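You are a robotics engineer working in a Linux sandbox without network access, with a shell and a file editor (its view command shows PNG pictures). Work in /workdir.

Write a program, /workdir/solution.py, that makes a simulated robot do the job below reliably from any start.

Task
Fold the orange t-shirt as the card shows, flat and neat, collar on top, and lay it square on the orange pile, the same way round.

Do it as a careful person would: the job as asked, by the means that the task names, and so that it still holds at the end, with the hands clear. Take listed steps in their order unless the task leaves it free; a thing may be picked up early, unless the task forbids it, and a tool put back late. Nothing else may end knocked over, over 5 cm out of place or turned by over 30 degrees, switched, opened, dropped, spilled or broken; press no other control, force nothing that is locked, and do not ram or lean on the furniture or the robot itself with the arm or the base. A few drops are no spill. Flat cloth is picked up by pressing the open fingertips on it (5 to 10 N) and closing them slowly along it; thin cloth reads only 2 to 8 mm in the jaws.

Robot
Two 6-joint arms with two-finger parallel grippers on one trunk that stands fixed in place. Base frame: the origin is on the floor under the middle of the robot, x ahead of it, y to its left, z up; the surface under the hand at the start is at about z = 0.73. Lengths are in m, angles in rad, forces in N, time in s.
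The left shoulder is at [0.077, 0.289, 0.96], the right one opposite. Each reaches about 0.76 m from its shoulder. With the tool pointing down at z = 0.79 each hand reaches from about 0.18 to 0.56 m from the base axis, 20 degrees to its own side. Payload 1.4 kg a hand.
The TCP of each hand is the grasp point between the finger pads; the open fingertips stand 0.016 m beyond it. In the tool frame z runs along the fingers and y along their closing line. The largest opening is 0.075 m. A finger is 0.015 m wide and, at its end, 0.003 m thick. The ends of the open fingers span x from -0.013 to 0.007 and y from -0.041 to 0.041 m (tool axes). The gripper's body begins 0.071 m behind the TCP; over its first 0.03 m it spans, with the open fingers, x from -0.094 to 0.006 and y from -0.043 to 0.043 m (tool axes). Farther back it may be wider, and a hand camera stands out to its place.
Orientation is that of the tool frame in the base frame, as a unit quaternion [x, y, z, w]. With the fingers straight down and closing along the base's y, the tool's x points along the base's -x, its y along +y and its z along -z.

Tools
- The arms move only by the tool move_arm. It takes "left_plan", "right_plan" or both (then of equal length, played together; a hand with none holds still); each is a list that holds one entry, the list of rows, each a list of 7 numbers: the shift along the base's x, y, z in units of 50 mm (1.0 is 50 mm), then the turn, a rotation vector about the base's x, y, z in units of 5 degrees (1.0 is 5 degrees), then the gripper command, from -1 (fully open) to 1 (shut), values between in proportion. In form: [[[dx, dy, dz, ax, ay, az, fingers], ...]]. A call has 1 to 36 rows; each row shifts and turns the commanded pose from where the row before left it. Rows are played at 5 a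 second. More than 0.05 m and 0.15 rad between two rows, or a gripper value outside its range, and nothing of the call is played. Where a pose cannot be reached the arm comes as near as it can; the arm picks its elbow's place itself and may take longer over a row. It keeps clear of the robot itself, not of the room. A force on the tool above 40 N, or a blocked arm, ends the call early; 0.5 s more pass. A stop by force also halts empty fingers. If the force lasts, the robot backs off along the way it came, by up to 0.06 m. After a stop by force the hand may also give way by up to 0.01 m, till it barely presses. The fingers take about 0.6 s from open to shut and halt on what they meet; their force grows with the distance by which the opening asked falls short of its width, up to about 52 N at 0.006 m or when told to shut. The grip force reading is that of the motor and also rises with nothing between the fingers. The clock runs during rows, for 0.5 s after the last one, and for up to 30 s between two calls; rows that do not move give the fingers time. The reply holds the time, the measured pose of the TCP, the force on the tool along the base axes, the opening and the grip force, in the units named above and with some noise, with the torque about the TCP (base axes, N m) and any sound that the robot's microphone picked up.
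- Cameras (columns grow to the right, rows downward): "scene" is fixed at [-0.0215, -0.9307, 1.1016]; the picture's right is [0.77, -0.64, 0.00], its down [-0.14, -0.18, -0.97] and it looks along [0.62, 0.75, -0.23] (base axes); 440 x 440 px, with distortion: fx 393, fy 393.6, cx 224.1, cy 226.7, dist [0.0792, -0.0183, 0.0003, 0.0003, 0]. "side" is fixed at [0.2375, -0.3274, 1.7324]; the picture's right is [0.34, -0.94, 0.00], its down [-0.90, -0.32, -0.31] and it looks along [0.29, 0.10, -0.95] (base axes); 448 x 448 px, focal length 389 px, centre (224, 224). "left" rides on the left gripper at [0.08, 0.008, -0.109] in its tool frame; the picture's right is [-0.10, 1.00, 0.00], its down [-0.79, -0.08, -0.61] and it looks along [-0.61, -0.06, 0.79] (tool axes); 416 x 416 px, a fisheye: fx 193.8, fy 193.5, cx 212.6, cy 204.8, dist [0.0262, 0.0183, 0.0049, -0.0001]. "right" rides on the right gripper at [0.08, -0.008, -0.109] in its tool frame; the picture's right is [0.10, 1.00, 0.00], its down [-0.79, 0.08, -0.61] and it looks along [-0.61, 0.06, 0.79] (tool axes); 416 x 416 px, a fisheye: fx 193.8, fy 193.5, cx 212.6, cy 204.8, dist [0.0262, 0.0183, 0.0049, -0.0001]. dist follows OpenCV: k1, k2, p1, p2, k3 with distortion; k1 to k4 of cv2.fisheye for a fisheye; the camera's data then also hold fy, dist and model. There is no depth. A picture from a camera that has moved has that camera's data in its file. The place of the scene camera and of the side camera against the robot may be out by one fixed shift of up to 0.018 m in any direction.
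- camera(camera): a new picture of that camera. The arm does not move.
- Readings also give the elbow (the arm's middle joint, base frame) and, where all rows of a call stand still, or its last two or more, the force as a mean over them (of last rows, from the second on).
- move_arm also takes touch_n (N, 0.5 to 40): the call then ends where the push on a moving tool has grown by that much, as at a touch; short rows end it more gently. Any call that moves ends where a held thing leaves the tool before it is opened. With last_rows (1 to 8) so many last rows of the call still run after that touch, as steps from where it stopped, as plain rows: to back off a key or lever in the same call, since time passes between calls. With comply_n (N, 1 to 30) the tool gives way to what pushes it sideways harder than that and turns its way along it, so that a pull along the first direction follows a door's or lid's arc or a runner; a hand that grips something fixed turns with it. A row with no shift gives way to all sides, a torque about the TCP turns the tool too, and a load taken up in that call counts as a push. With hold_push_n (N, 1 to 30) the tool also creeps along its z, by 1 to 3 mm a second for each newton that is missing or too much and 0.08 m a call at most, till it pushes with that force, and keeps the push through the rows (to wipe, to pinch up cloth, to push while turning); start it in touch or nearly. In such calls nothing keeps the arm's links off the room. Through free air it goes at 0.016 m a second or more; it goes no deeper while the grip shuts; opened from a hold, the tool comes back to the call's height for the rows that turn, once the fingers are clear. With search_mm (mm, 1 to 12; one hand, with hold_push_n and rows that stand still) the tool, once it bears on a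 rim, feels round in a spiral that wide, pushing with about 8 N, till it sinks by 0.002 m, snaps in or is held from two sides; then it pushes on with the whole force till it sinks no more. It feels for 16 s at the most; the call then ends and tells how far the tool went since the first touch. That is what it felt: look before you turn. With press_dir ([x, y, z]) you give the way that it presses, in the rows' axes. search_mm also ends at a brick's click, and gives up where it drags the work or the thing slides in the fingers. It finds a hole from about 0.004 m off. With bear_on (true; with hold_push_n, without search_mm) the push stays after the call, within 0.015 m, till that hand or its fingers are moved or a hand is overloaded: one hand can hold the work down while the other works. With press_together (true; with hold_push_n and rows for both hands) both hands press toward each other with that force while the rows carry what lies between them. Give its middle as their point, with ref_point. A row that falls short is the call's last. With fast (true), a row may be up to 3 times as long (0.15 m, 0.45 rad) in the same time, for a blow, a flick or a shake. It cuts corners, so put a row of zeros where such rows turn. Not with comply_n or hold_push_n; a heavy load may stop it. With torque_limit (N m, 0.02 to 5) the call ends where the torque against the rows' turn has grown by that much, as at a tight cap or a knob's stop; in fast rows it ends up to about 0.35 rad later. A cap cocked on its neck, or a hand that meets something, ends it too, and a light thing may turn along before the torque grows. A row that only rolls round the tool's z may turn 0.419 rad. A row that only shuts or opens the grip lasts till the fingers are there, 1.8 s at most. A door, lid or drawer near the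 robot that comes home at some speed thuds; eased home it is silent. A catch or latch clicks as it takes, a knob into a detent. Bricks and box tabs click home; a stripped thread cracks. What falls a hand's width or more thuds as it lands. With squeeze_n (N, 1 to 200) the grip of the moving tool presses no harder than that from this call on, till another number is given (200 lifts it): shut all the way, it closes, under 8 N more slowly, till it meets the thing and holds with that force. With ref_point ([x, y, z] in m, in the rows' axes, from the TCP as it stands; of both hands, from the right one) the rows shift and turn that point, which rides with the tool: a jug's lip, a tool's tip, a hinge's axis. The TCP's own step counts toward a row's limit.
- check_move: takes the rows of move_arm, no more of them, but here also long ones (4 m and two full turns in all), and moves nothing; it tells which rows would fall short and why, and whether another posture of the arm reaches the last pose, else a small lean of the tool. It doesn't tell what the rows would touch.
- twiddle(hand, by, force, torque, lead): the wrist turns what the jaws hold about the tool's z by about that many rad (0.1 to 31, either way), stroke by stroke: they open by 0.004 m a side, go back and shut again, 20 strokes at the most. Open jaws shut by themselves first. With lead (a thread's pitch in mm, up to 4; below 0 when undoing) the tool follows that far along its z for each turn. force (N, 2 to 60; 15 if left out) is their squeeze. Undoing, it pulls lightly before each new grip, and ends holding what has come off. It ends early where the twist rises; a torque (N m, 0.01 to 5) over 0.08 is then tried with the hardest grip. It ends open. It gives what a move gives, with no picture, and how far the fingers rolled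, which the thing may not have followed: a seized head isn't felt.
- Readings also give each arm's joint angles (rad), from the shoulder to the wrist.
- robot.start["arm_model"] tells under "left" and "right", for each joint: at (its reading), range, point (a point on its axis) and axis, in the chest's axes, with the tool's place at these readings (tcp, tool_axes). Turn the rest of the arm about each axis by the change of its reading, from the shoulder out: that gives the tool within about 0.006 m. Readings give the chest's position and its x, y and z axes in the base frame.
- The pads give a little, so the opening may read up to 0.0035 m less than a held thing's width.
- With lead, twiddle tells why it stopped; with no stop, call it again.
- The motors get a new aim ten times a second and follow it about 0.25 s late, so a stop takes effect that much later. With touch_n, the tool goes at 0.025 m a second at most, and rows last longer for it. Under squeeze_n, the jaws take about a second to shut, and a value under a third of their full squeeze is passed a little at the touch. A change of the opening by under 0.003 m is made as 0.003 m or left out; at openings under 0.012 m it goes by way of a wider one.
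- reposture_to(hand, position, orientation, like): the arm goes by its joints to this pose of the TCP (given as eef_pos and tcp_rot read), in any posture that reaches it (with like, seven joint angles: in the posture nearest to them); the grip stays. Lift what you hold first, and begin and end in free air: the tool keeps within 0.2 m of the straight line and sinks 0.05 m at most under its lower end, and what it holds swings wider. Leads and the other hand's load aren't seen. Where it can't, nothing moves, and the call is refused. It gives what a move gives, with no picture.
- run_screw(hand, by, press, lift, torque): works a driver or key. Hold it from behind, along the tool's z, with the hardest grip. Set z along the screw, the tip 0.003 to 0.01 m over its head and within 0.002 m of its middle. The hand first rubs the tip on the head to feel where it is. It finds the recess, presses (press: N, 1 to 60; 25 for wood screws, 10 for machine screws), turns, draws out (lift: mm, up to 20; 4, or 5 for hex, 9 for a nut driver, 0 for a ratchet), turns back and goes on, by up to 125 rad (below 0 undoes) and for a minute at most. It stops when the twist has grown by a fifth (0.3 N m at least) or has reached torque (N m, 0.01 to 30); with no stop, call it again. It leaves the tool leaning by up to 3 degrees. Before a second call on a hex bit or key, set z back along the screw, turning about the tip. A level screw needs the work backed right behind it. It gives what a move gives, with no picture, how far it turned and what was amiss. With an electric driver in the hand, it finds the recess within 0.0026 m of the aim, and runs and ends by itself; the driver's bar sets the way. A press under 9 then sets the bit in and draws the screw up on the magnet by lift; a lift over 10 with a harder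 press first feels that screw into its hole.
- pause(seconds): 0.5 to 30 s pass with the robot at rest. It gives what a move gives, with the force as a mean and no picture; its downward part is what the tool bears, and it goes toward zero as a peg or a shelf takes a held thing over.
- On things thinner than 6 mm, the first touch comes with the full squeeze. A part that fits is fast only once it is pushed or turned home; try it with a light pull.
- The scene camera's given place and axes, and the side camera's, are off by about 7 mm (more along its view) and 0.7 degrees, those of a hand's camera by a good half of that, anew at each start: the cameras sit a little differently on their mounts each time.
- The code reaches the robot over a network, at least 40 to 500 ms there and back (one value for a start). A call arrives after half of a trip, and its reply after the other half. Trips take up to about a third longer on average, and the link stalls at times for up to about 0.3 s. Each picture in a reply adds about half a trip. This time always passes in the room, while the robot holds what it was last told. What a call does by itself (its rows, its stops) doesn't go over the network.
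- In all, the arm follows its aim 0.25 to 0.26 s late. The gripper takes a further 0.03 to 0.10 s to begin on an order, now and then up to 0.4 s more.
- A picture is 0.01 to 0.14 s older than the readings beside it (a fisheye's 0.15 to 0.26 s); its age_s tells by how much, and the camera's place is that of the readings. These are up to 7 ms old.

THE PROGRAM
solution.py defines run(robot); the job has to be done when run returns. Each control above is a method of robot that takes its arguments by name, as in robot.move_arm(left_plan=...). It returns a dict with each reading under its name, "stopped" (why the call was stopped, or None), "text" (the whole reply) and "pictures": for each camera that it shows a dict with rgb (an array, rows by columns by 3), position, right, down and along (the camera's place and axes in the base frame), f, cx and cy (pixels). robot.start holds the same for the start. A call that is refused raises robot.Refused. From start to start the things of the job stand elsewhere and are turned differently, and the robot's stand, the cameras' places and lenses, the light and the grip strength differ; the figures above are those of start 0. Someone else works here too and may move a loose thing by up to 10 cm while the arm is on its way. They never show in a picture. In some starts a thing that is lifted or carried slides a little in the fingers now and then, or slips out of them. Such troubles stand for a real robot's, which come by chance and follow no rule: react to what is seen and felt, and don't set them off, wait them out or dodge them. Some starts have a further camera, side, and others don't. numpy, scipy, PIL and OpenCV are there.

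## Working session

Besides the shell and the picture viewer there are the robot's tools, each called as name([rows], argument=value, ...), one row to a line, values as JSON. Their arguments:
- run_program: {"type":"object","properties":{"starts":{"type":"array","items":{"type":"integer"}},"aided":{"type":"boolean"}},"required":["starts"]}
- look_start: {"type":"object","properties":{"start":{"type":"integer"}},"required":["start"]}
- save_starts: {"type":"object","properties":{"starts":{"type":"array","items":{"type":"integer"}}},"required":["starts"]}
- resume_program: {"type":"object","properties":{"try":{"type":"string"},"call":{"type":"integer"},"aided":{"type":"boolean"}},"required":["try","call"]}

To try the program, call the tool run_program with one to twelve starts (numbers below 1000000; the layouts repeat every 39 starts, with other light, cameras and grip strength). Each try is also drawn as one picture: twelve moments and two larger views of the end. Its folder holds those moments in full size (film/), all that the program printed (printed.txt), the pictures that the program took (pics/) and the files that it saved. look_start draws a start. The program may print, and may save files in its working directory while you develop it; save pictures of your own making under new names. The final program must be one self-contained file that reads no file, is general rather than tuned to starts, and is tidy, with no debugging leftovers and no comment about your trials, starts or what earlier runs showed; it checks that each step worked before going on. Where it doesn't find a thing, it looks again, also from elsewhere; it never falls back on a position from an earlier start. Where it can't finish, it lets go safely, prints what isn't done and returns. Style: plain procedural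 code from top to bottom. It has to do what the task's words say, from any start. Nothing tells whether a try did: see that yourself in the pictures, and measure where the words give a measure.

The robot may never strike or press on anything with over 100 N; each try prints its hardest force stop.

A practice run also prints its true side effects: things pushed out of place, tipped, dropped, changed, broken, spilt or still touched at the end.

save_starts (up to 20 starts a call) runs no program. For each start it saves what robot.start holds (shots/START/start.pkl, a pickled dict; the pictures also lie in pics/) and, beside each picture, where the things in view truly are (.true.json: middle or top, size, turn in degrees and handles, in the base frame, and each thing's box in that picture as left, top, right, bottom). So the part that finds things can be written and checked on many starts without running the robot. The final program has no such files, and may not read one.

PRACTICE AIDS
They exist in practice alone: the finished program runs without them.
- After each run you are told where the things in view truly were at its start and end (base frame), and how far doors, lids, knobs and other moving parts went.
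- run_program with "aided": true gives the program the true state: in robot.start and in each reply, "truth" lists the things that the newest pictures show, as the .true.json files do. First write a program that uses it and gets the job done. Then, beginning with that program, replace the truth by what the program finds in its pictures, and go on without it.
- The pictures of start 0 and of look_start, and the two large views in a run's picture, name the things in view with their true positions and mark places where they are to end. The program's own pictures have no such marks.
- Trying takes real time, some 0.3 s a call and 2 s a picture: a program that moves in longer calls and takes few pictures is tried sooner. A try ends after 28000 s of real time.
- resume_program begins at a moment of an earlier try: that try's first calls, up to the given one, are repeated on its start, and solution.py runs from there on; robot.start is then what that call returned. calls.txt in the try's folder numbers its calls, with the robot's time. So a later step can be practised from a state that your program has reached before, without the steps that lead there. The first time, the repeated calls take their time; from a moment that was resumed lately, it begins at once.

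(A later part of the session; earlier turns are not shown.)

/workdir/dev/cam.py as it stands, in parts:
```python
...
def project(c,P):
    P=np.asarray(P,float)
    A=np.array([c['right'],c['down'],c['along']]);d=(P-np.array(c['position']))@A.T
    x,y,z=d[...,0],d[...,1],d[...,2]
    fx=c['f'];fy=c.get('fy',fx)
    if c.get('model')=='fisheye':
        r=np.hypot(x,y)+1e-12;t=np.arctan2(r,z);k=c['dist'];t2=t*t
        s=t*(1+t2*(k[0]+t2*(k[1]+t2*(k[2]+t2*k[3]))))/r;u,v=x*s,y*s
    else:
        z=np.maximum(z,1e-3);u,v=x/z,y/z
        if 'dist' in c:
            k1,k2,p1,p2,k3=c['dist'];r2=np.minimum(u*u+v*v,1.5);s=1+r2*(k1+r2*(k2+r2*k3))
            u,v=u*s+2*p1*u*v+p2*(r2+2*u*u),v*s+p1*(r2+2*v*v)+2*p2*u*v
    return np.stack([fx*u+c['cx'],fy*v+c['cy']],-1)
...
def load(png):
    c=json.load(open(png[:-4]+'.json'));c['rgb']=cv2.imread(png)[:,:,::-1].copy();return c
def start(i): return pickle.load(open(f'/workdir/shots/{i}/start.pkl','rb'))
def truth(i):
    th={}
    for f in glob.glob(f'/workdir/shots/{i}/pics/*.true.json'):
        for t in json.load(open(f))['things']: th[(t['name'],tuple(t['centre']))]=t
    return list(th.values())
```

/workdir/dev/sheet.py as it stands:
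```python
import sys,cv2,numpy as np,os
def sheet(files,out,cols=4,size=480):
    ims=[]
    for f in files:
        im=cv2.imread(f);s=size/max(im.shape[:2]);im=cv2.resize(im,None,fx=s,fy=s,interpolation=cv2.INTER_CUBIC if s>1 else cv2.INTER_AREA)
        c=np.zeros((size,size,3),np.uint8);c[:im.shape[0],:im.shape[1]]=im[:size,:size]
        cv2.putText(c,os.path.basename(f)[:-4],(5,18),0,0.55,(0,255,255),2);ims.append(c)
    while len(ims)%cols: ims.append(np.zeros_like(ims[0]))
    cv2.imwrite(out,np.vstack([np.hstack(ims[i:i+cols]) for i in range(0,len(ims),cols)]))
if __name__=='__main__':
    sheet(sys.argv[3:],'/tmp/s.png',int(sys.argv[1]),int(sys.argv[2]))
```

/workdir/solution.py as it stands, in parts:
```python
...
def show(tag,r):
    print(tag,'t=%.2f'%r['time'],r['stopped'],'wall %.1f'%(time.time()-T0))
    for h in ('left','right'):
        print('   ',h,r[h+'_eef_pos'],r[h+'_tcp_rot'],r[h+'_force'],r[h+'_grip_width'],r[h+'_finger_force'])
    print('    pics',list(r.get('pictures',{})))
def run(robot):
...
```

View /tmp/s.png

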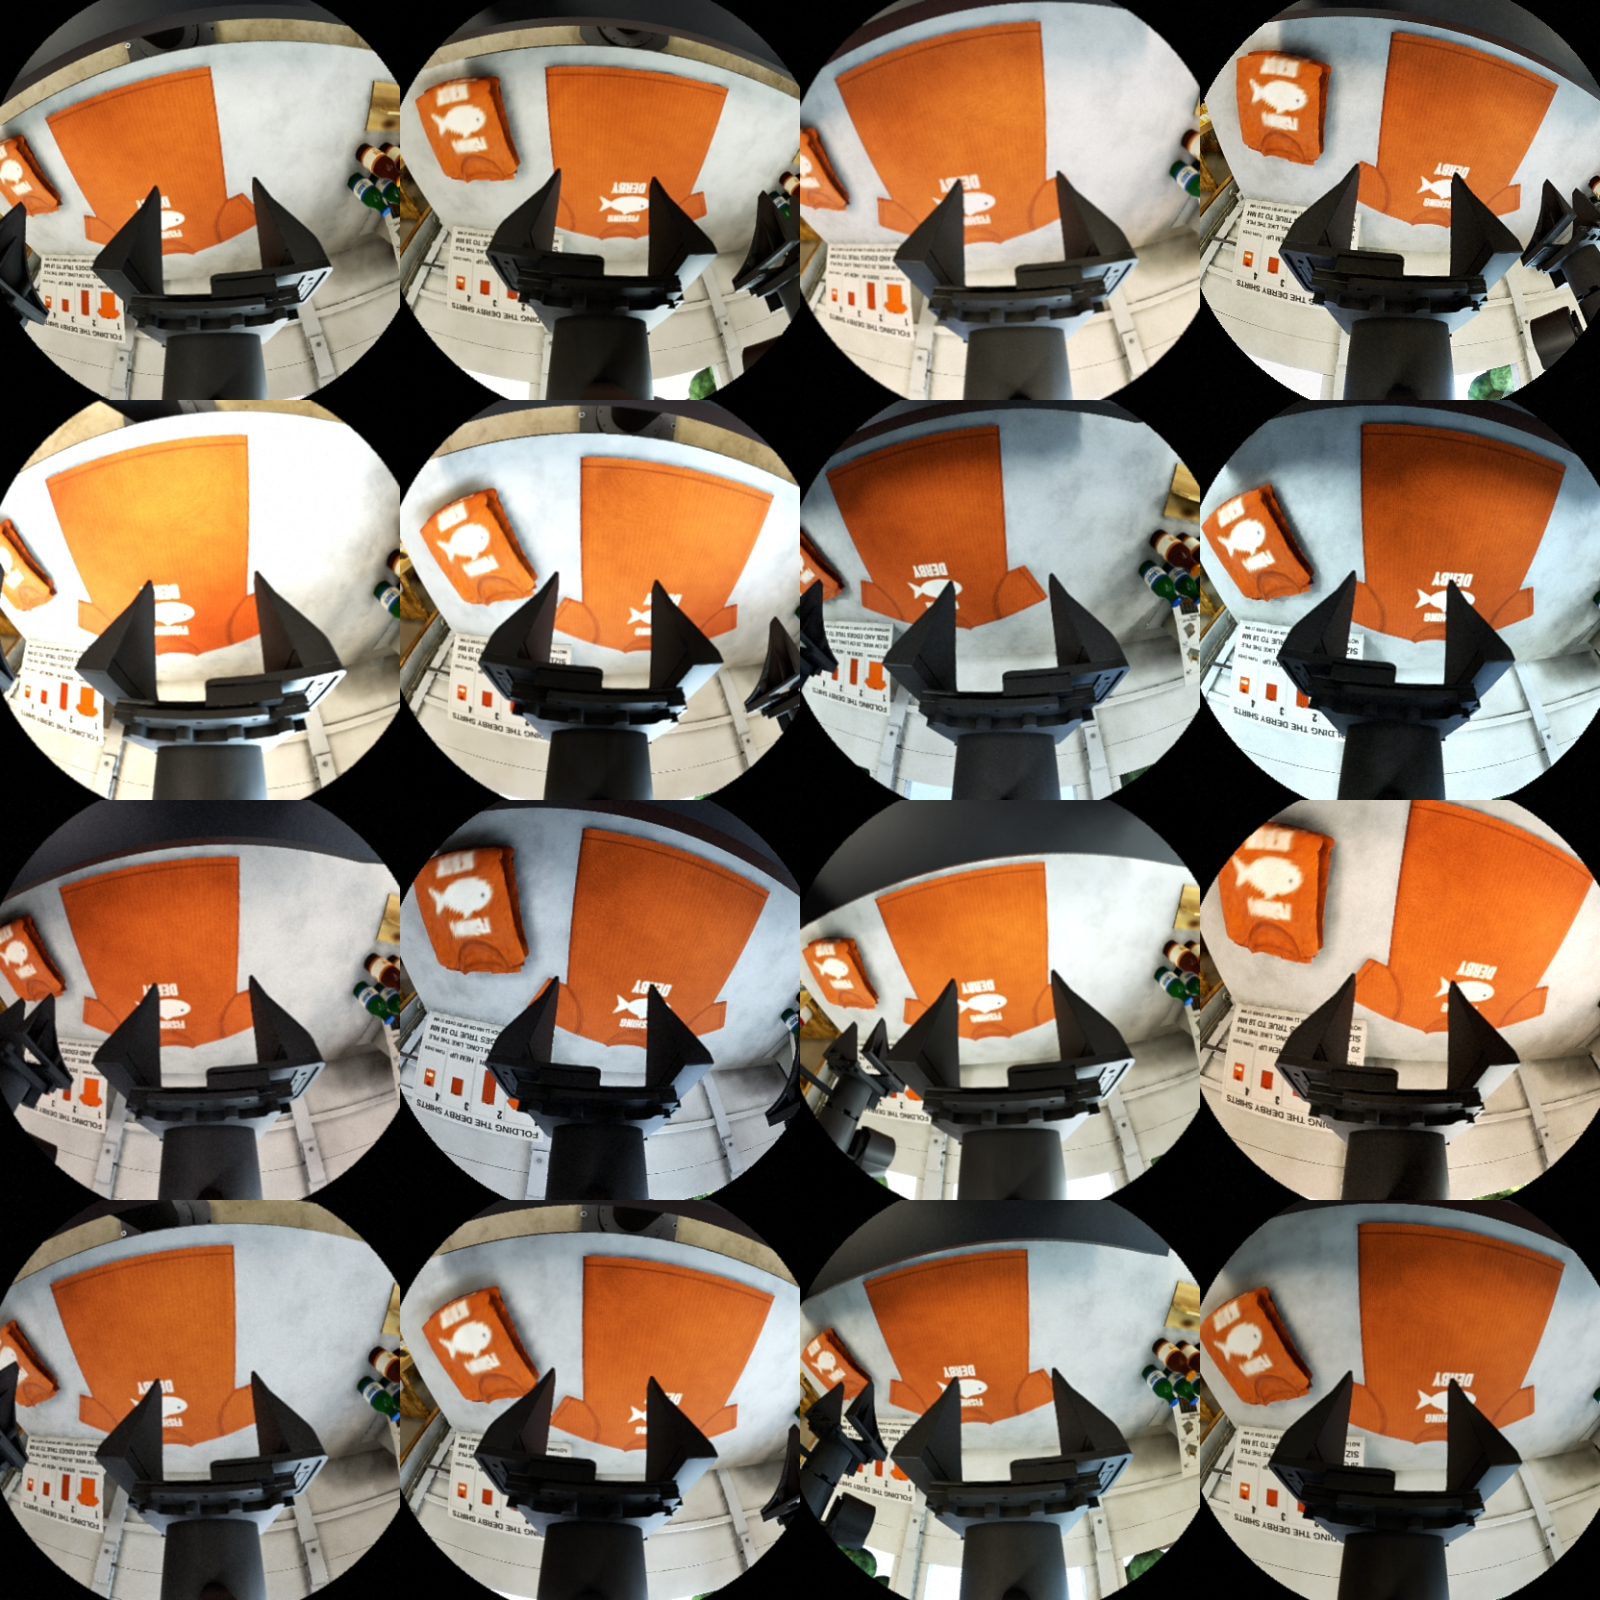

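View /tmp/s2.png

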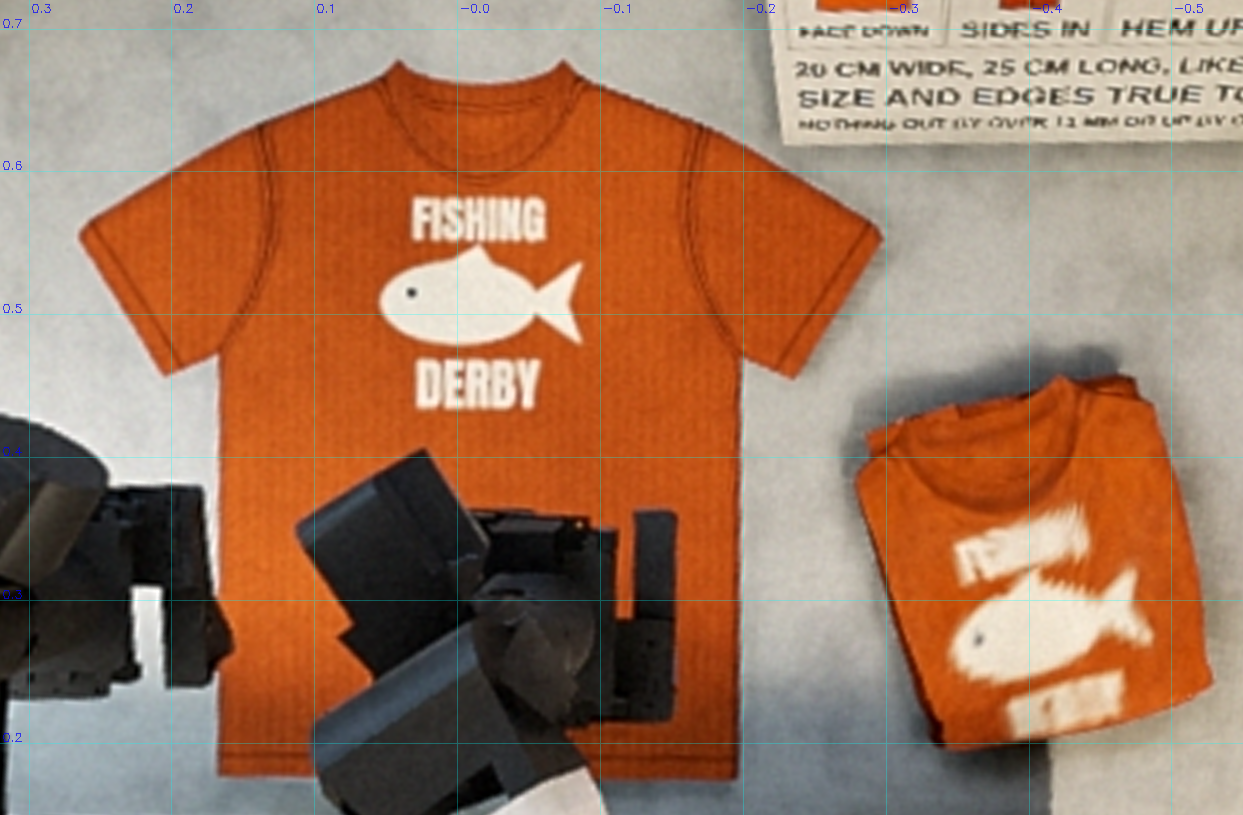

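```bash
cd /workdir/dev; cat > fitcam.py <<'EOF'
from cam import *
from scipy.optimize import least_squares
from scipy.spatial.transform import Rotation as Rot
from scipy.spatial import cKDTree
np.set_printoptions(precision=1,suppress=True,linewidth=200)
HALF=[(0,0),(0,.182),(.297,.182),(.281,.218),(.383,.279),(.455,.155),(.487,.072),(.50,.058),(.488,.04),(.484,0)]
OUT=np.array(HALF+[(x,-y) for x,y in HALF[-2::-1]])
def dens(P,step=0.001):
    o=[]
    for a,b in zip(P[:-1],P[1:]):
        n=max(1,int(np.linalg.norm(b-a)/step));o.append(a+(b-a)*np.arange(n)[:,None]/n)
    return np.vstack(o)
def rays(c,uv):
    d=(np.asarray(uv,float)-[c['cx'],c['cy']])/[c['f'],c.get('fy',c['f'])]
    if c.get('model')=='fisheye':
        r=np.linalg.norm(d,axis=-1);t=r.copy();k=c['dist']
        for _ in range(20): t2=t*t;t=r/(1+t2*(k[0]+t2*(k[1]+t2*(k[2]+t2*k[3]))))
        return np.concatenate([d*(np.sin(t)/r)[...,None],np.cos(t)[...,None]],-1)
    if 'dist' in c: d=cv2.undistortPoints(d.reshape(-1,1,2),np.eye(3),np.array(c['dist'])).reshape(d.shape)
    return np.concatenate([d,np.ones_like(d[...,:1])],-1)
def edges(c):
    im=c['rgb'].astype(np.float32);R,G,B=im[...,0],im[...,1],im[...,2]
    o=((R-B)/(R+8)>0.45)&(R>50)&(R>1.15*G)
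    dark=cv2.dilate(((im.max(-1)<60)&~o).astype(np.uint8),np.ones((7,7)))>0
    cs,_=cv2.findContours(cv2.resize(o.astype(np.uint8)*255,None,fx=4,fy=4,interpolation=cv2.INTER_LINEAR)//128,cv2.RETR_EXTERNAL,cv2.CHAIN_APPROX_NONE)
    p=(max(cs,key=cv2.contourArea)[::4,0]+0.5)/4
    return p[~dark[p[:,1].astype(int),p[:,0].astype(int)]]
if __name__=='__main__':
  for i in list(range(20))+list(range(39,45)):
    s=start(i);t=[t for t in truth(i) if t['name']=='orange t-shirt'][0]
    o=np.mean(t['own_corners'][:2],0)[:2];tree=cKDTree(dens(OUT)+o);line='%2d'%i
    for h in ('left','right'):
        c=s['pictures'][h];A=np.array([c['right'],c['down'],c['along']]);d=rays(c,edges(c))@A
        def f(x):
            dd=Rot.from_rotvec(x[:3]).apply(d);p=c['position']+x[3:]
            return tree.query((p+dd*((0.733-p[2])/dd[:,2])[:,None])[:,:2])[0]
        x=np.zeros(6)
        for fs in (0.02,0.005,0.002): r=least_squares(f,x,loss='cauchy',f_scale=fs,diff_step=None,x_scale=0.01);x=r.x
        tcp=np.array(s[h+'_eef_pos']);dt=c['position']+x[3:]+Rot.from_rotvec(x[:3]).apply(tcp-c['position'])-tcp
        line+=' | rot %s cam %s tcp %s res %.1f'%(np.degrees(x[:3]),x[3:]*1e3,dt*1e3,np.median(r.fun)*1e3)
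    print(line)
EOF
python3 fitcam.py
```

```text
 0 | rot [ 2.5  0.7 -2.7] cam [-0.7  5.6  0.1] tcp [-2.3  6.6 -1.2] res 0.8 | rot [ 2.3 -4.  -2.5] cam [-11.6   8.    0.9] tcp [-3.7  8.7  7.2] res 1.0
 1 | rot [0.8 0.3 1.5] cam [-0.9  2.1  3.9] tcp [-1.4  5.6  3.4] res 0.9 | rot [-1.7  2.9 -4.2] cam [7.3 7.9 5.9] tcp [ 2.  -1.2  1.8] res 0.8
 2 | rot [-0.1  1.2  2.5] cam [3.3 3.1 5. ] tcp [1.2 6.4 3.4] res 0.8 | rot [ 0.5 -1.4  2.8] cam [-9.3  0.9  5.1] tcp [-7.3  5.9  7.2] res 0.9
 3 | rot [-0.1 -3.8 -0.2] cam [-6.2 -0.3  1.9] tcp [ 0.9 -0.8  7.4] res 0.8 | rot [-1.7  3.8 -0.3] cam [ 8.4 -4.6 12.1] tcp [ 0.9 -8.5  6.8] res 0.8
 4 | rot [-0.9  0.6  0.2] cam [ 1.7 -2.5  3. ] tcp [ 0.7 -4.1  2.4] res 0.9 | rot [-1.4 -0.9  3.1] cam [ 4.1 -1.2  1.2] tcp [5.1 0.5 2.2] res 0.7
 5 | rot [0.1 2.3 3.7] cam [ 1.6  0.6 13. ] tcp [-2.4  5.9  9.9] res 0.9 | rot [-2.4  4.5  3.2] cam [ 16.  -11.9   7.4] tcp [  6.8 -12.5   1.1] res 0.7
 6 | rot [ 1.3 -2.  -1. ] cam [-0.9 -5.7 -0.5] tcp [ 2.6 -4.7  2.2] res 0.8 | rot [ 0.4 -5.   2.9] cam [-3.5  1.7 -1.5] tcp [5.1 6.6 5.9] res 0.9
 7 | rot [-0.7 -0.1  5.2] cam [-1.4 -9.3  5.5] tcp [-0.5 -3.2  5.7] res 1.0 | rot [ 0.3 -1.4  1. ] cam [ 3.5 -3.2 -2.1] tcp [ 6.  -1.2 -0. ] res 0.8
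 8 | rot [-1.4  1.3  1.3] cam [ 6.9  4.3 -6.6] tcp [ 4.8  3.3 -8.1] res 1.0 | rot [-1.3 -2.2 -3.4] cam [-4.2 11.2 -1.8] tcp [0.3 3.9 1.2] res 0.9
 9 | rot [ 0.5  0.4 -0.9] cam [ 2.6  7.3 12.1] tcp [ 1.8  6.9 11.5] res 0.7 | rot [-1.4  2.2 -0.9] cam [10.8 -3.7 -0.9] tcp [ 6.6 -7.6 -4.2] res 0.8
10 | rot [ 1.3 -0.9 -2.7] cam [ 9.4  1.3 -4.7] tcp [10.5 -0.1 -3.7] res 1.0 | rot [0.2 1.6 2.5] cam [-5.2 -4.4 10.9] tcp [-8.7 -0.6  8.8] res 1.1
11 | rot [ 1.4  2.2 -1.9] cam [5.8 6.8 1.8] tcp [ 1.2  6.9 -1.5] res 0.8 | rot [ 1.6 -1.4 -0.1] cam [-2.5 -0.3 -8.9] tcp [ 0.1  2.7 -6.7] res 0.8
12 | rot [ 0.4  1.7 -2. ] cam [ 6.8  6.8 15.7] tcp [ 3.3  4.7 13.3] res 0.9 | rot [-1.3 -0.9  1.3] cam [-6.8 -1.7  2.8] tcp [-5.2 -2.5  3.9] res 0.8
13 | rot [-0.3 -4.7  2.5] cam [-3.6 -2.2 -7.9] tcp [ 5.6  0.8 -1. ] res 1.3 | rot [ 0.8 -1.9 -3.1] cam [-6.5 10.2  1.2] tcp [-2.5  7.4  4. ] res 1.5
14 | rot [-0.7 -1.8  2.4] cam [-11.1  -8.9   5.5] tcp [-7.4 -6.9  8.2] res 0.9 | rot [ 0.4 -4.5 -1.1] cam [-7.4  4.4 -2.2] tcp [1.2 3.6 4.5] res 0.8
15 | rot [ 2.4 -1.   1.6] cam [ 9.  -5.3 -0.1] tcp [10.9  1.5  1.1] res 1.0 | rot [-0.2 -1.  -0.5] cam [-2.5 -0.7  0.9] tcp [-0.5 -1.7  2.3] res 0.8
16 | rot [4.7 6.5 1.6] cam [21.3 12.2 11. ] tcp [ 8.4 23.6  2.8] res 0.8 | rot [ 0.6 -0.5 -3. ] cam [-8.3  7.   9. ] tcp [-6.8  4.   9.8] res 0.9
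17 | rot [ 1.  -1.3  5.4] cam [ 3.  -6.8 -6.9] tcp [ 5.8  2.7 -5.1] res 0.8 | rot [ 0.1 -0.2 -6.7] cam [ 5.5 11.6  1. ] tcp [6.6 2.3 1.3] res 0.9
18 | rot [ 0.3 -0.3 -0.2] cam [ 0.2 -0.6  6. ] tcp [ 0.8 -0.2  6.4] res 0.8 | rot [0.  1.8 1.2] cam [ 1.6 -2.3 10.5] tcp [-2.1 -0.7  8. ] res 1.0
19 | rot [ 0.6  2.4 -0.7] cam [4.4 5.5 8.3] tcp [-0.3  5.7  5. ] res 0.8 | rot [-1.1 -2.6  5.3] cam [-6.3 -3.2  6.4] tcp [-2.6  2.4  9.9] res 0.8
39 | rot [ 2.4  0.1 -2.1] cam [-1.2  8.6  2.7] tcp [-1.7 10.2  2.2] res 0.8 | rot [ 1.9 -4.2 -3.1] cam [-8.5 11.1 -0.5] tcp [-0.1 10.1  6. ] res 0.9
40 | rot [ 0.4 -0.4  1.4] cam [ 1.5  1.7 -1.2] tcp [ 2.5  4.5 -0.6] res 0.8 | rot [-2.2  3.1 -4.3] cam [8.9 6.5 2.7] tcp [ 3.2 -3.6 -1.6] res 0.8
41 | rot [0.5 1.1 2.8] cam [-1.7 -0.9  6.8] tcp [-3.4  3.9  5.3] res 0.9 | rot [ 0.4 -1.6  3.2] cam [-8.8 -2.7  2. ] tcp [-6.4  2.5  4.3] res 0.8
42 | rot [-0.  -4.  -0.1] cam [-7.  -0.5 -0.9] tcp [ 0.3 -0.6  4.9] res 1.0 | rot [-0.1  4.  -0.2] cam [ 8.8 -8.6 11.2] tcp [ 1.1 -9.2  5.8] res 0.8
43 | rot [-0.2  0.2 -0.2] cam [ 4.9  3.9 -2.5] tcp [ 4.3  3.2 -2.9] res 0.8 | rot [-1.6 -1.6  3.4] cam [-4.9 -5.5  6.6] tcp [-2.5 -3.8  8.5] res 0.8
44 | rot [-0.4  2.2  3.1] cam [ 2.6 -0.5 16.4] tcp [-1.3  2.9 13.4] res 0.8 | rot [-1.9  4.8  2.2] cam [  7.3 -10.4  13. ] tcp [ -2.5 -11.2   6.4] res 0.8
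```

```bash
cd /workdir; cat > dev/lib.py <<'EOF'
import numpy as np, time, pickle
from scipy.spatial.transform import Rotation as Rot
HANDS=('left','right')
BASE={'left':np.array([0.06,0.3]),'right':np.array([0.06,-0.3])}
DOWN=Rot.from_quat([0,1,0,0])
np.set_printoptions(precision=4,suppress=True,linewidth=200)
class S: pass
def init(robot):
    S.robot=robot;S.r=robot.start;S.T0=time.time()
    S.grip={h:(-1 if S.r[h+'_grip_width']>0.07 else 1) for h in HANDS}
def pos(h): return np.array(S.r[h+'_eef_pos'])
def rot(h): return Rot.from_quat(S.r[h+'_tcp_rot'])
def tool(yaw=0,tilt=0,toward=0):
    a=np.radians(toward)
    return Rot.from_rotvec(np.radians(tilt)*np.array([np.sin(a),-np.cos(a),0]))*Rot.from_euler('z',yaw,degrees=True)*DOWN
def azim(h,p):
    d=np.asarray(p)[:2]-BASE[h];return np.degrees(np.arctan2(d[1],d[0]))
def show(tag):
    r=S.r
    notes=[l for l in r['text'].split('\n') if 'reach' in l]
    print('%-10s t=%.1f wall=%.0f'%(tag,r['time'],time.time()-S.T0),*['%s %s F%s w%.4f'%(h[0],pos(h),r[h+'_force'],r[h+'_grip_width']) for h in HANDS],r['stopped'] or '',*[n[:230] for n in notes])
def move(paths,speed=0.2,rest=0,tag='move',**kw):
    """paths: hand -> list of (pos, rot, grip or None)"""
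    rows={h:[] for h in paths};cur={h:(pos(h),rot(h),S.grip[h]) for h in paths}
    for k in range(len(next(iter(paths.values())))):
        st={}
        for h in paths:
            w=paths[h][k];p=np.array(w[0],float);R=w[1] if w[1] is not None else cur[h][1];g=w[2] if len(w)>2 else cur[h][2]
            st[h]=(p-cur[h][0],(R*cur[h][1].inv()).as_rotvec(),cur[h][2],g);cur[h]=(p,R,g)
        n=max(1,max(int(np.ceil(max(np.linalg.norm(s[0])/(0.2*speed),np.linalg.norm(s[1])/0.14))) for s in st.values()))
        for h,s in st.items():
            rows[h]+=[[*(s[0]/n/0.05),*(np.degrees(s[1])/n/5),float(s[2]+(s[3]-s[2])*(i+1)/n)] for i in range(n)]
    for h in paths: S.grip[h]=cur[h][2];rows[h]+=[[0]*6+[S.grip[h]]]*rest
    n=len(next(iter(rows.values())))
    for i in range(0,n,36):
        S.r=S.robot.move_arm(**{h+'_plan':[[[float(v) for v in r] for r in rows[h][i:i+36]]] for h in rows},**kw)
        show(tag)
        if S.r['stopped']: break
    return S.r
def snap(*cams):
    out=[]
    for c in cams:
        r=S.robot.camera(camera=c);out.append(r)
        for t in r.get('truth',[]):
            if t['name']=='orange t-shirt' and c==cams[-1]: print('   truth',t['own_corners'],'neck',t['neck'],'top',t['top_z'],'open',t['lies_open'])
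    return out
EOF
cat > dev/e_cal.py <<'EOF'
def run(robot):
    init(robot);log=[]
    P=[(0.35,0.2,1.0,0,0),(0.3,0.3,0.95,0,-20),(0.45,0.25,1.1,0,20),(0.55,0.15,0.9,0,30),(0.45,0.15,0.85,45,10),(0.35,0.15,0.9,60,0),(0.4,0.3,0.95,-70,0),(0.35,0.15,0.9,-110,0),(0.45,0.35,0.9,-30,0),(0.3,0.4,1.0,-60,0),(0.55,0.15,1.05,0,40),(0.3,0.15,0.85,0,0),(0.35,0.2,1.0,0,0)]
    def shot(hs):
        for h in hs:
            r=snap(h)[0];log.append((h,r))
    for x,y,z,yaw,tilt in P:
        move({h:[((x,s*y,z),tool(s*yaw,tilt,azim(h,(x,s*y))))] for h,s in zip(HANDS,(1,-1))},rest=2);shot(HANDS)
    for h,s,o in (('left',1,'right'),('right',-1,'left')):
        move({o:[((0.3,-s*0.42,1.0),tool())],h:[((0.35,s*0.1,1.0),tool())]})
        for x,y,z,yaw,tilt in [(0.35,-0.05,0.95,0,0),(0.3,-0.15,0.9,-60,20),(0.45,-0.1,0.9,-30,30),(0.3,0.0,0.9,-110,0),(0.35,0.1,1.0,0,0)]:
            move({h:[((x,s*y,z),tool(s*yaw,tilt,azim(h,(x,s*y))))]},rest=2);shot([h])
    print(log[0][1].keys())
    pickle.dump([(h,dict(r)) for h,r in log],open('cal.pkl','wb'))
EOF
cat dev/lib.py dev/e_cal.py > solution.py
```

```text
(no output)
```

run_program(starts=[5,14,16])

```text
start 5: the program ran to its end; ended at 75 s after 61 calls; force stops 0; side effects: none; picture: runs/004_start5/film.png
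truly, at the start (base frame, m): orange t-shirt middle [0.434, 0.05, 0.732], its own corners (two of the hem, then the upper outer ends) [[0.174, 0.232, 0.732], [0.174, -0.132, 0.733], [0.561, -0.225, 0.733], [0.561, 0.324, 0.733]], the middle of its top edge [0.658, 0.05, 0.732], 100% lying open; folded orange t-shirt middle [0.33, -0.358, 0.761], turned -81.0 degrees; folded orange t-shirt middle [0.33, -0.349, 0.74], turned -83.0 degrees
truly, at the end (base frame, m): orange t-shirt middle [0.434, 0.05, 0.732], its own corners (two of the hem, then the upper outer ends) [[0.174, 0.232, 0.732], [0.174, -0.132, 0.733], [0.561, -0.225, 0.733], [0.561, 0.324, 0.733]], the middle of its top edge [0.658, 0.05, 0.732], 100% lying open; small brown beer bottle middle [0.38, 0.603, 0.8], turned -10.0 degrees; small green beer bottle middle [0.467, 0.603, 0.8], turned 60.0 degrees; folded orange t-shirt middle [0.33, -0.358, 0.761], turned -81.0 degrees; folded orange t-shirt middle [0.33, -0.349, 0.74], turned -83.0 degrees; small brown beer bottle middle [0.38, 0.689, 0.8], turned -50.0 degrees; caddy floor middle [0.26, 0.685, 0.759], turned -90.0 degrees; small green beer bottle middle [0.467, 0.689, 0.8], turned 20.0 degrees; small brown beer bottle middle [0.38, 0.775, 0.8], turned -90.0 degrees
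3.3 wall=50 l [0.5363 0.1517 1.0497] F[-5.8, 1.8, -4.2] w0.0751 r [ 0.5379 -0.1518  1.0503] F[-3.7, -2.1, -2.2] w0.0751 
move       t=36.7 wall=55 l [0.312  0.1478 0.8542] F[1.6, 1.0, 1.2] w0.0751 r [ 0.3098 -0.1493  0.8543] F[1.4, -0.2, 0.6] w0.0751 
move       t=39.2 wall=59 l [0.3462 0.1997 0.9949] F[-4.7, 1.1, -1.5] w0.0751 r [ 0.3464 -0.2007  0.9954] F[-4.9, -1.3, -3.0] w0.0751 
move       t=41.8 wall=63 l [0.3525 0.1039 1.0008] F[-4.1, 3.6, -3.9] w0.0751 r [ 0.2991 -0.4146  0.9969] F[-1.2, -0.3, -1.5] w0.0751 
move       t=43.3 wall=64 l [0.3493 0.0124 0.97  ] F[-6.0, 5.3, -3.6] w0.0751 r [ 0.2983 -0.4177  0.9971] F[-0.2, 0.3, -1.2] w0.0751  left hand out of reach, approached as far as the arm can: row 4 (row 4: joint 4 at its end (1 is at the shoulder); short by 0.033 m and 0.017 rad)
move       t=46.4 wall=67 l [ 0.2978 -0.1511  0.9077] F[-1.5, 2.1, 0.1] w0.0751 r [ 0.2985 -0.4178  0.9972] F[0.0, -0.6, -0.2] w0.0751 
move       t=48.8 wall=70 l [ 0.4473 -0.0947  0.8932] F[-6.5, 5.6, -1.0] w0.0751 r [ 0.2986 -0.4177  0.9973] F[-1.1, 0.4, -0.5] w0.0751 
move       t=52.5 wall=74 l [ 0.3053 -0.0116  0.8891] F[3.5, -4.9, -0.3] w0.0751 r [ 0.2987 -0.4178  0.9975] F[0.3, -0.1, -0.3] w0.0751 
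move       t=56.7 wall=79 l [0.3462 0.1026 0.995 ] F[-0.3, -0.2, -1.8] w0.0751 r [ 0.2988 -0.4178  0.9976] F[1.1, -0.2, -1.1] w0.0751 
move       t=59.6 wall=82 l [0.2958 0.4202 1.0126] F[-3.8, -2.3, -2.6] w0.0751 r [ 0.3579 -0.0987  1.0016] F[-4.5, -2.6, -3.1] w0.0751 
move       t=60.9 wall=84 l [0.2962 0.4204 1.0124] F[-3.5, -2.1, -2.1] w0.0751 r [ 0.3583 -0.0072  0.9718] F[-6.0, -5.1, -4.0] w0.0751  right hand out of reach, approached as far as the arm can: row 3 (row 3: joint 4 at its end (1 is at the shoulder); short by 0.03 m and 0.017 rad)
move       t=63.9 wall=87 l [0.2967 0.4205 1.0128] F[-3.0, -1.9, -2.3] w0.0751 r [0.2846 0.1342 0.9036] F[-4.7, -7.6, -1.1] w0.0751 
move       t=66.5 wall=90 l [0.2969 0.4205 1.0129] F[-2.6, -2.1, -1.7] w0.0751 r [0.4515 0.0988 0.9   ] F[-6.7, -6.2, -1.4] w0.0751 
move       t=70.1 wall=94 l [0.2972 0.4206 1.0131] F[-2.3, -0.7, -1.6] w0.0751 r [0.3028 0.0091 0.8868] F[3.2, 4.8, -0.5] w0.0751 
move       t=74.1 wall=97 l [0.2973 0.4206 1.0133] F[-2.3, -1.9, -2.3] w0.0751 r [ 0.3569 -0.091   0.988 ] F[0.0, -0.7, -2.8] w0.0751  right hand out of reach, approached as far as the arm can: row 14 (row 14: joint 4 at its end (1 is at the shoulder); short by 0.007 m and 0.07 rad)
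dict_keys(['stopped', 'text', 'taken', 'pictures'])

start 14: the program ran to its end; ended at 63 s after 61 calls; force stops 0; side effects: none; picture: runs/004_start14/film.png
truly, at the start (base frame, m): orange t-shirt middle [0.434, 0.0, 0.732], its own corners (two of the hem, then the upper outer ends) [[0.174, 0.182, 0.732], [0.174, -0.182, 0.733], [0.561, -0.275, 0.733], [0.561, 0.274, 0.733]], the middle of its top edge [0.658, 0.0, 0.732], 100% lying open; folded orange t-shirt middle [0.33, -0.386, 0.761], turned -75.0 degrees; folded orange t-shirt middle [0.329, -0.377, 0.74], turned -77.0 degrees
truly, at the end (base frame, m): orange t-shirt middle [0.434, 0.0, 0.732], its own corners (two of the hem, then the upper outer ends) [[0.174, 0.182, 0.732], [0.174, -0.182, 0.733], [0.561, -0.275, 0.733], [0.561, 0.274, 0.733]], the middle of its top edge [0.658, 0.0, 0.732], 100% lying open; small brown beer bottle middle [0.38, 0.553, 0.8], turned -10.0 degrees; small green beer bottle middle [0.467, 0.553, 0.8], turned 60.0 degrees; small brown beer bottle middle [0.38, 0.639, 0.8], turned -50.0 degrees; caddy floor middle [0.26, 0.635, 0.759], turned -90.0 degrees; small green beer bottle middle [0.467, 0.639, 0.8], turned 20.0 degrees; folded orange t-shirt middle [0.33, -0.386, 0.761], turned -75.0 degrees; small brown beer bottle middle [0.38, 0.725, 0.8], turned -90.0 degrees; folded orange t-shirt middle [0.329, -0.377, 0.74], turned -77.0 degrees; small green beer bottle middle [0.467, 0.725, 0.8], turned -20.0 degrees
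52 l [0.3091 0.1493 0.8543] F[-0.3, 0.7, 1.2] w0.0750 r [ 0.3104 -0.15    0.858 ] F[1.7, 0.6, 1.2] w0.0750 
move       t=32.9 wall=56 l [0.346  0.2004 0.9911] F[-3.4, 0.7, -1.9] w0.0750 r [ 0.3465 -0.1977  0.9953] F[-3.9, -0.4, -2.6] w0.0750 
move       t=35.0 wall=60 l [0.3523 0.1023 1.0018] F[-5.2, 2.9, -3.1] w0.0750 r [ 0.299  -0.4177  0.9986] F[-2.4, 0.1, -2.2] w0.0750 
move       t=36.1 wall=61 l [0.3468 0.023  0.9749] F[-5.5, 5.6, -3.0] w0.0750 r [ 0.2981 -0.4209  0.9987] F[-2.3, 0.9, -2.3] w0.0750  left hand out of reach, approached as far as the arm can: row 3 (row 3: joint 4 at its end (1 is at the shoulder); short by 0.011 m and 0.0 rad)
move       t=38.9 wall=63 l [ 0.2982 -0.1472  0.8987] F[-3.2, 6.8, -2.3] w0.0750 r [ 0.2983 -0.421   0.9988] F[-2.5, 1.5, -2.2] w0.0750 
move       t=40.8 wall=66 l [ 0.4491 -0.1005  0.9018] F[-6.0, 7.4, -0.6] w0.0750 r [ 0.2984 -0.4209  0.9989] F[-2.8, 0.9, -2.4] w0.0750 
move       t=44.1 wall=70 l [ 0.3056 -0.0096  0.8894] F[3.8, -4.2, 0.5] w0.0750 r [ 0.2985 -0.421   0.999 ] F[-1.9, 2.2, -1.9] w0.0750 
move       t=47.7 wall=73 l [0.3455 0.0984 0.9906] F[-0.2, 0.7, -2.6] w0.0750 r [ 0.2988 -0.4211  0.9992] F[-1.2, 1.6, -1.8] w0.0750  left hand out of reach, approached as far as the arm can: row 14 (row 14: joint 4 at its end (1 is at the shoulder); short by 0.006 m and 0.052 rad)
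move       t=50.4 wall=77 l [0.297  0.4193 1.0099] F[-2.6, -1.3, -2.8] w0.0750 r [ 0.3535 -0.1003  1.0017] F[-4.5, -2.0, -3.0] w0.0750 
move       t=51.6 wall=78 l [0.2972 0.4197 1.0099] F[-1.9, -1.3, -2.2] w0.0750 r [ 0.3461 -0.0166  0.9717] F[-4.4, -4.2, -2.7] w0.0750  right hand out of reach, approached as far as the arm can: row 3 (row 3: joint 4 at its end (1 is at the shoulder); short by 0.031 m and 0.017 rad)
move       t=54.4 wall=82 l [0.2974 0.4198 1.01  ] F[-3.2, -1.0, -1.7] w0.0750 r [0.3011 0.1455 0.9001] F[-2.7, -5.6, -1.3] w0.0750 
move       t=56.3 wall=84 l [0.2978 0.4197 1.01  ] F[-2.9, -2.4, -1.8] w0.0750 r [0.4498 0.0982 0.9032] F[-5.7, -5.4, -1.6] w0.0750 
move       t=59.6 wall=88 l [0.2979 0.4198 1.0102] F[-2.0, -0.8, -1.5] w0.0750 r [0.3033 0.0118 0.8856] F[4.0, 5.2, 0.1] w0.0750 
move       t=63.2 wall=92 l [0.2981 0.4199 1.0103] F[-1.6, -1.5, -1.5] w0.0750 r [ 0.3446 -0.0976  0.9949] F[0.6, 0.6, -2.0] w0.0750  right hand out of reach, approached as far as the arm can: row 14 (row 14: joint 4 at its end (1 is at the shoulder); short by 0.007 m and 0.07 rad)
dict_keys(['stopped', 'text', 'taken', 'pictures'])

start 16: the program ran to its end; ended at 84 s after 61 calls; force stops 0; side effects: none; picture: runs/004_start16/film.png
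truly, at the start (base frame, m): orange t-shirt middle [0.484, -0.05, 0.732], its own corners (two of the hem, then the upper outer ends) [[0.224, 0.132, 0.732], [0.224, -0.232, 0.733], [0.611, -0.325, 0.733], [0.611, 0.224, 0.733]], the middle of its top edge [0.708, -0.05, 0.732], 100% lying open; folded orange t-shirt middle [0.37, -0.428, 0.761], turned -91.0 degrees; folded orange t-shirt middle [0.367, -0.426, 0.74], turned -93.0 degrees
truly, at the end (base frame, m): orange t-shirt middle [0.484, -0.05, 0.732], its own corners (two of the hem, then the upper outer ends) [[0.224, 0.132, 0.732], [0.224, -0.232, 0.733], [0.611, -0.325, 0.733], [0.611, 0.224, 0.733]], the middle of its top edge [0.708, -0.05, 0.732], 100% lying open; small brown beer bottle middle [0.43, 0.503, 0.8], turned -10.0 degrees; small brown beer bottle middle [0.43, 0.589, 0.8], turned -50.0 degrees; caddy floor middle [0.31, 0.585, 0.759], turned -90.0 degrees; small green beer bottle middle [0.517, 0.503, 0.8], turned 60.0 degrees; small green beer bottle middle [0.517, 0.589, 0.8], turned 20.0 degrees; small brown beer bottle middle [0.43, 0.675, 0.8], turned -90.0 degrees; folded orange t-shirt middle [0.37, -0.428, 0.761], turned -91.0 degrees; small green beer bottle middle [0.517, 0.675, 0.8], turned -20.0 degrees; folded orange t-shirt middle [0.367, -0.426, 0.74], turned -93.0 degrees
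 [0.3103 0.1493 0.8528] F[1.6, 0.3, 1.1] w0.0750 r [ 0.3108 -0.1464  0.8556] F[0.5, -0.1, 1.8] w0.0750 
move       t=46.3 wall=68 l [0.345 0.198 0.995] F[-3.8, 0.3, -2.5] w0.0750 r [ 0.3462 -0.2023  0.9942] F[-3.6, -1.2, -2.5] w0.0750 
move       t=49.5 wall=72 l [0.3775 0.0891 0.9989] F[-5.3, 3.0, -4.9] w0.0750 r [ 0.2986 -0.4167  0.9977] F[-1.2, 1.2, -2.2] w0.0750 
move       t=50.5 wall=73 l [0.3719 0.0627 0.987 ] F[-5.4, 3.4, -6.3] w0.0750 r [ 0.2988 -0.418   0.9978] F[-1.9, 0.2, -0.9] w0.0750  left hand out of reach, approached as far as the arm can: row 1 (row 1: joint 4 at its end (1 is at the shoulder); short by 0.009 m and 0.017 rad)
move       t=53.9 wall=77 l [ 0.2702 -0.1342  0.9062] F[-3.5, 7.5, -2.4] w0.0750 r [ 0.2991 -0.4181  0.9981] F[-1.5, 1.5, -2.0] w0.0750 
move       t=56.6 wall=80 l [ 0.4517 -0.0967  0.8977] F[-5.2, 5.7, -0.8] w0.0750 r [ 0.2993 -0.418   0.9983] F[-1.5, 0.8, -1.3] w0.0750 
move       t=60.7 wall=84 l [ 0.3038 -0.01    0.8904] F[3.3, -5.3, -0.7] w0.0750 r [ 0.2992 -0.4181  0.9985] F[-1.6, 0.6, -1.8] w0.0750 
move       t=64.9 wall=89 l [0.3709 0.0843 0.9875] F[-2.1, 0.3, -5.2] w0.0750 r [ 0.2995 -0.4181  0.9987] F[-1.3, -0.1, -1.7] w0.0750  left hand out of reach, approached as far as the arm can: row 14 (row 14: joint 4 at its end (1 is at the shoulder); short by 0.005 m and 0.052 rad)
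move       t=68.1 wall=92 l [0.2836 0.4363 1.01  ] F[-2.9, -0.7, -3.5] w0.0750 r [ 0.3529 -0.1033  1.0035] F[-4.8, -1.6, -3.4] w0.0750 
move       t=69.8 wall=94 l [0.2841 0.4404 1.0119] F[-4.4, -1.7, -3.3] w0.0750 r [ 0.3483 -0.0108  0.9719] F[-5.6, -4.4, -3.0] w0.0750  right hand out of reach, approached as far as the arm can: row 4 (row 4: joint 4 at its end (1 is at the shoulder); short by 0.033 m and 0.017 rad)
move       t=73.1 wall=98 l [0.2844 0.4405 1.0121] F[-3.9, -2.2, -4.3] w0.0750 r [0.2987 0.1465 0.8997] F[-2.3, -4.6, -1.7] w0.0750 
move       t=75.7 wall=102 l [0.2846 0.4406 1.0123] F[-3.6, -2.1, -3.7] w0.0750 r [0.452  0.0981 0.9026] F[-5.9, -5.6, -0.7] w0.0750 
move       t=79.6 wall=106 l [0.285  0.4406 1.0124] F[-2.8, -0.9, -3.3] w0.0750 r [0.3014 0.0098 0.8863] F[3.4, 4.1, 0.5] w0.0750 
move       t=83.8 wall=111 l [0.2853 0.4408 1.0126] F[-3.0, -1.3, -2.8] w0.0750 r [ 0.3471 -0.0972  0.9927] F[0.7, 0.6, -1.1] w0.0750  right hand out of reach, approached as far as the arm can: row 14 (row 14: joint 4 at its end (1 is at the shoulder); short by 0.007 m and 0.07 rad)
dict_keys(['stopped', 'text', 'taken', 'pictures'])
```

```bash
cd /workdir; ls runs/004_start5 runs/004_start5/* | head -30; ls -la --time-style=full-iso runs/004_start*/printed.txt; cd dev; python3 -c "
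import pickle,glob
f=glob.glob('/workdir/runs/004_start5/**/cal.pkl',recursive=True)[0]
l=pickle.load(open(f,'rb'));r=l[0][1];print(r['text'],r['taken'],{k:v for k,v in r['pictures']['left'].items() if k!='rgb'})
"; python3 sheet.py 6 300 $(ls ../runs/004_start5/pics/*left.png | tail -18)
```

```text
runs/004_start5/cal.pkl
runs/004_start5/calls.txt
runs/004_start5/film.png
runs/004_start5/printed.txt
runs/004_start5/solution.py

runs/004_start5:
cal.pkl
calls.txt
film
film.png
pics
printed.txt
solution.py

runs/004_start5/film:
00_0s.png
01_5s.png
02_12s.png
03_20s.png
04_27s.png
05_33s.png
06_46s.png
07_52s.png
08_60s.png
09_66s.png
10_74s.png
11_75s.png

runs/004_start5/pics:
-rw-r--r-- 1 agent agent 4279 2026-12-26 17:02:45.153522228 +0000 runs/004_start14/printed.txt
-rw-r--r-- 1 agent agent 4132 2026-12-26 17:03:04.573523047 +0000 runs/004_start16/printed.txt
-rw-r--r-- 1 agent agent 3984 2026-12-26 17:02:51.437522493 +0000 runs/004_start5/printed.txt
taken  {'position': array([0.2658, 0.2056, 1.1082]), 'right': array([9.510e-02, 9.955e-01, 1.000e-04]), 'down': array([ 0.7823, -0.0748,  0.6184]), 'along': array([ 0.6156, -0.0587, -0.7859]), 'f': 193.8, 'cx': 212.6, 'cy': 204.8, 'fy': 193.5, 'dist': array([ 0.0262,  0.0183,  0.0049, -0.0001]), 'model': 'fisheye', 'age_s': 0.174}
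```

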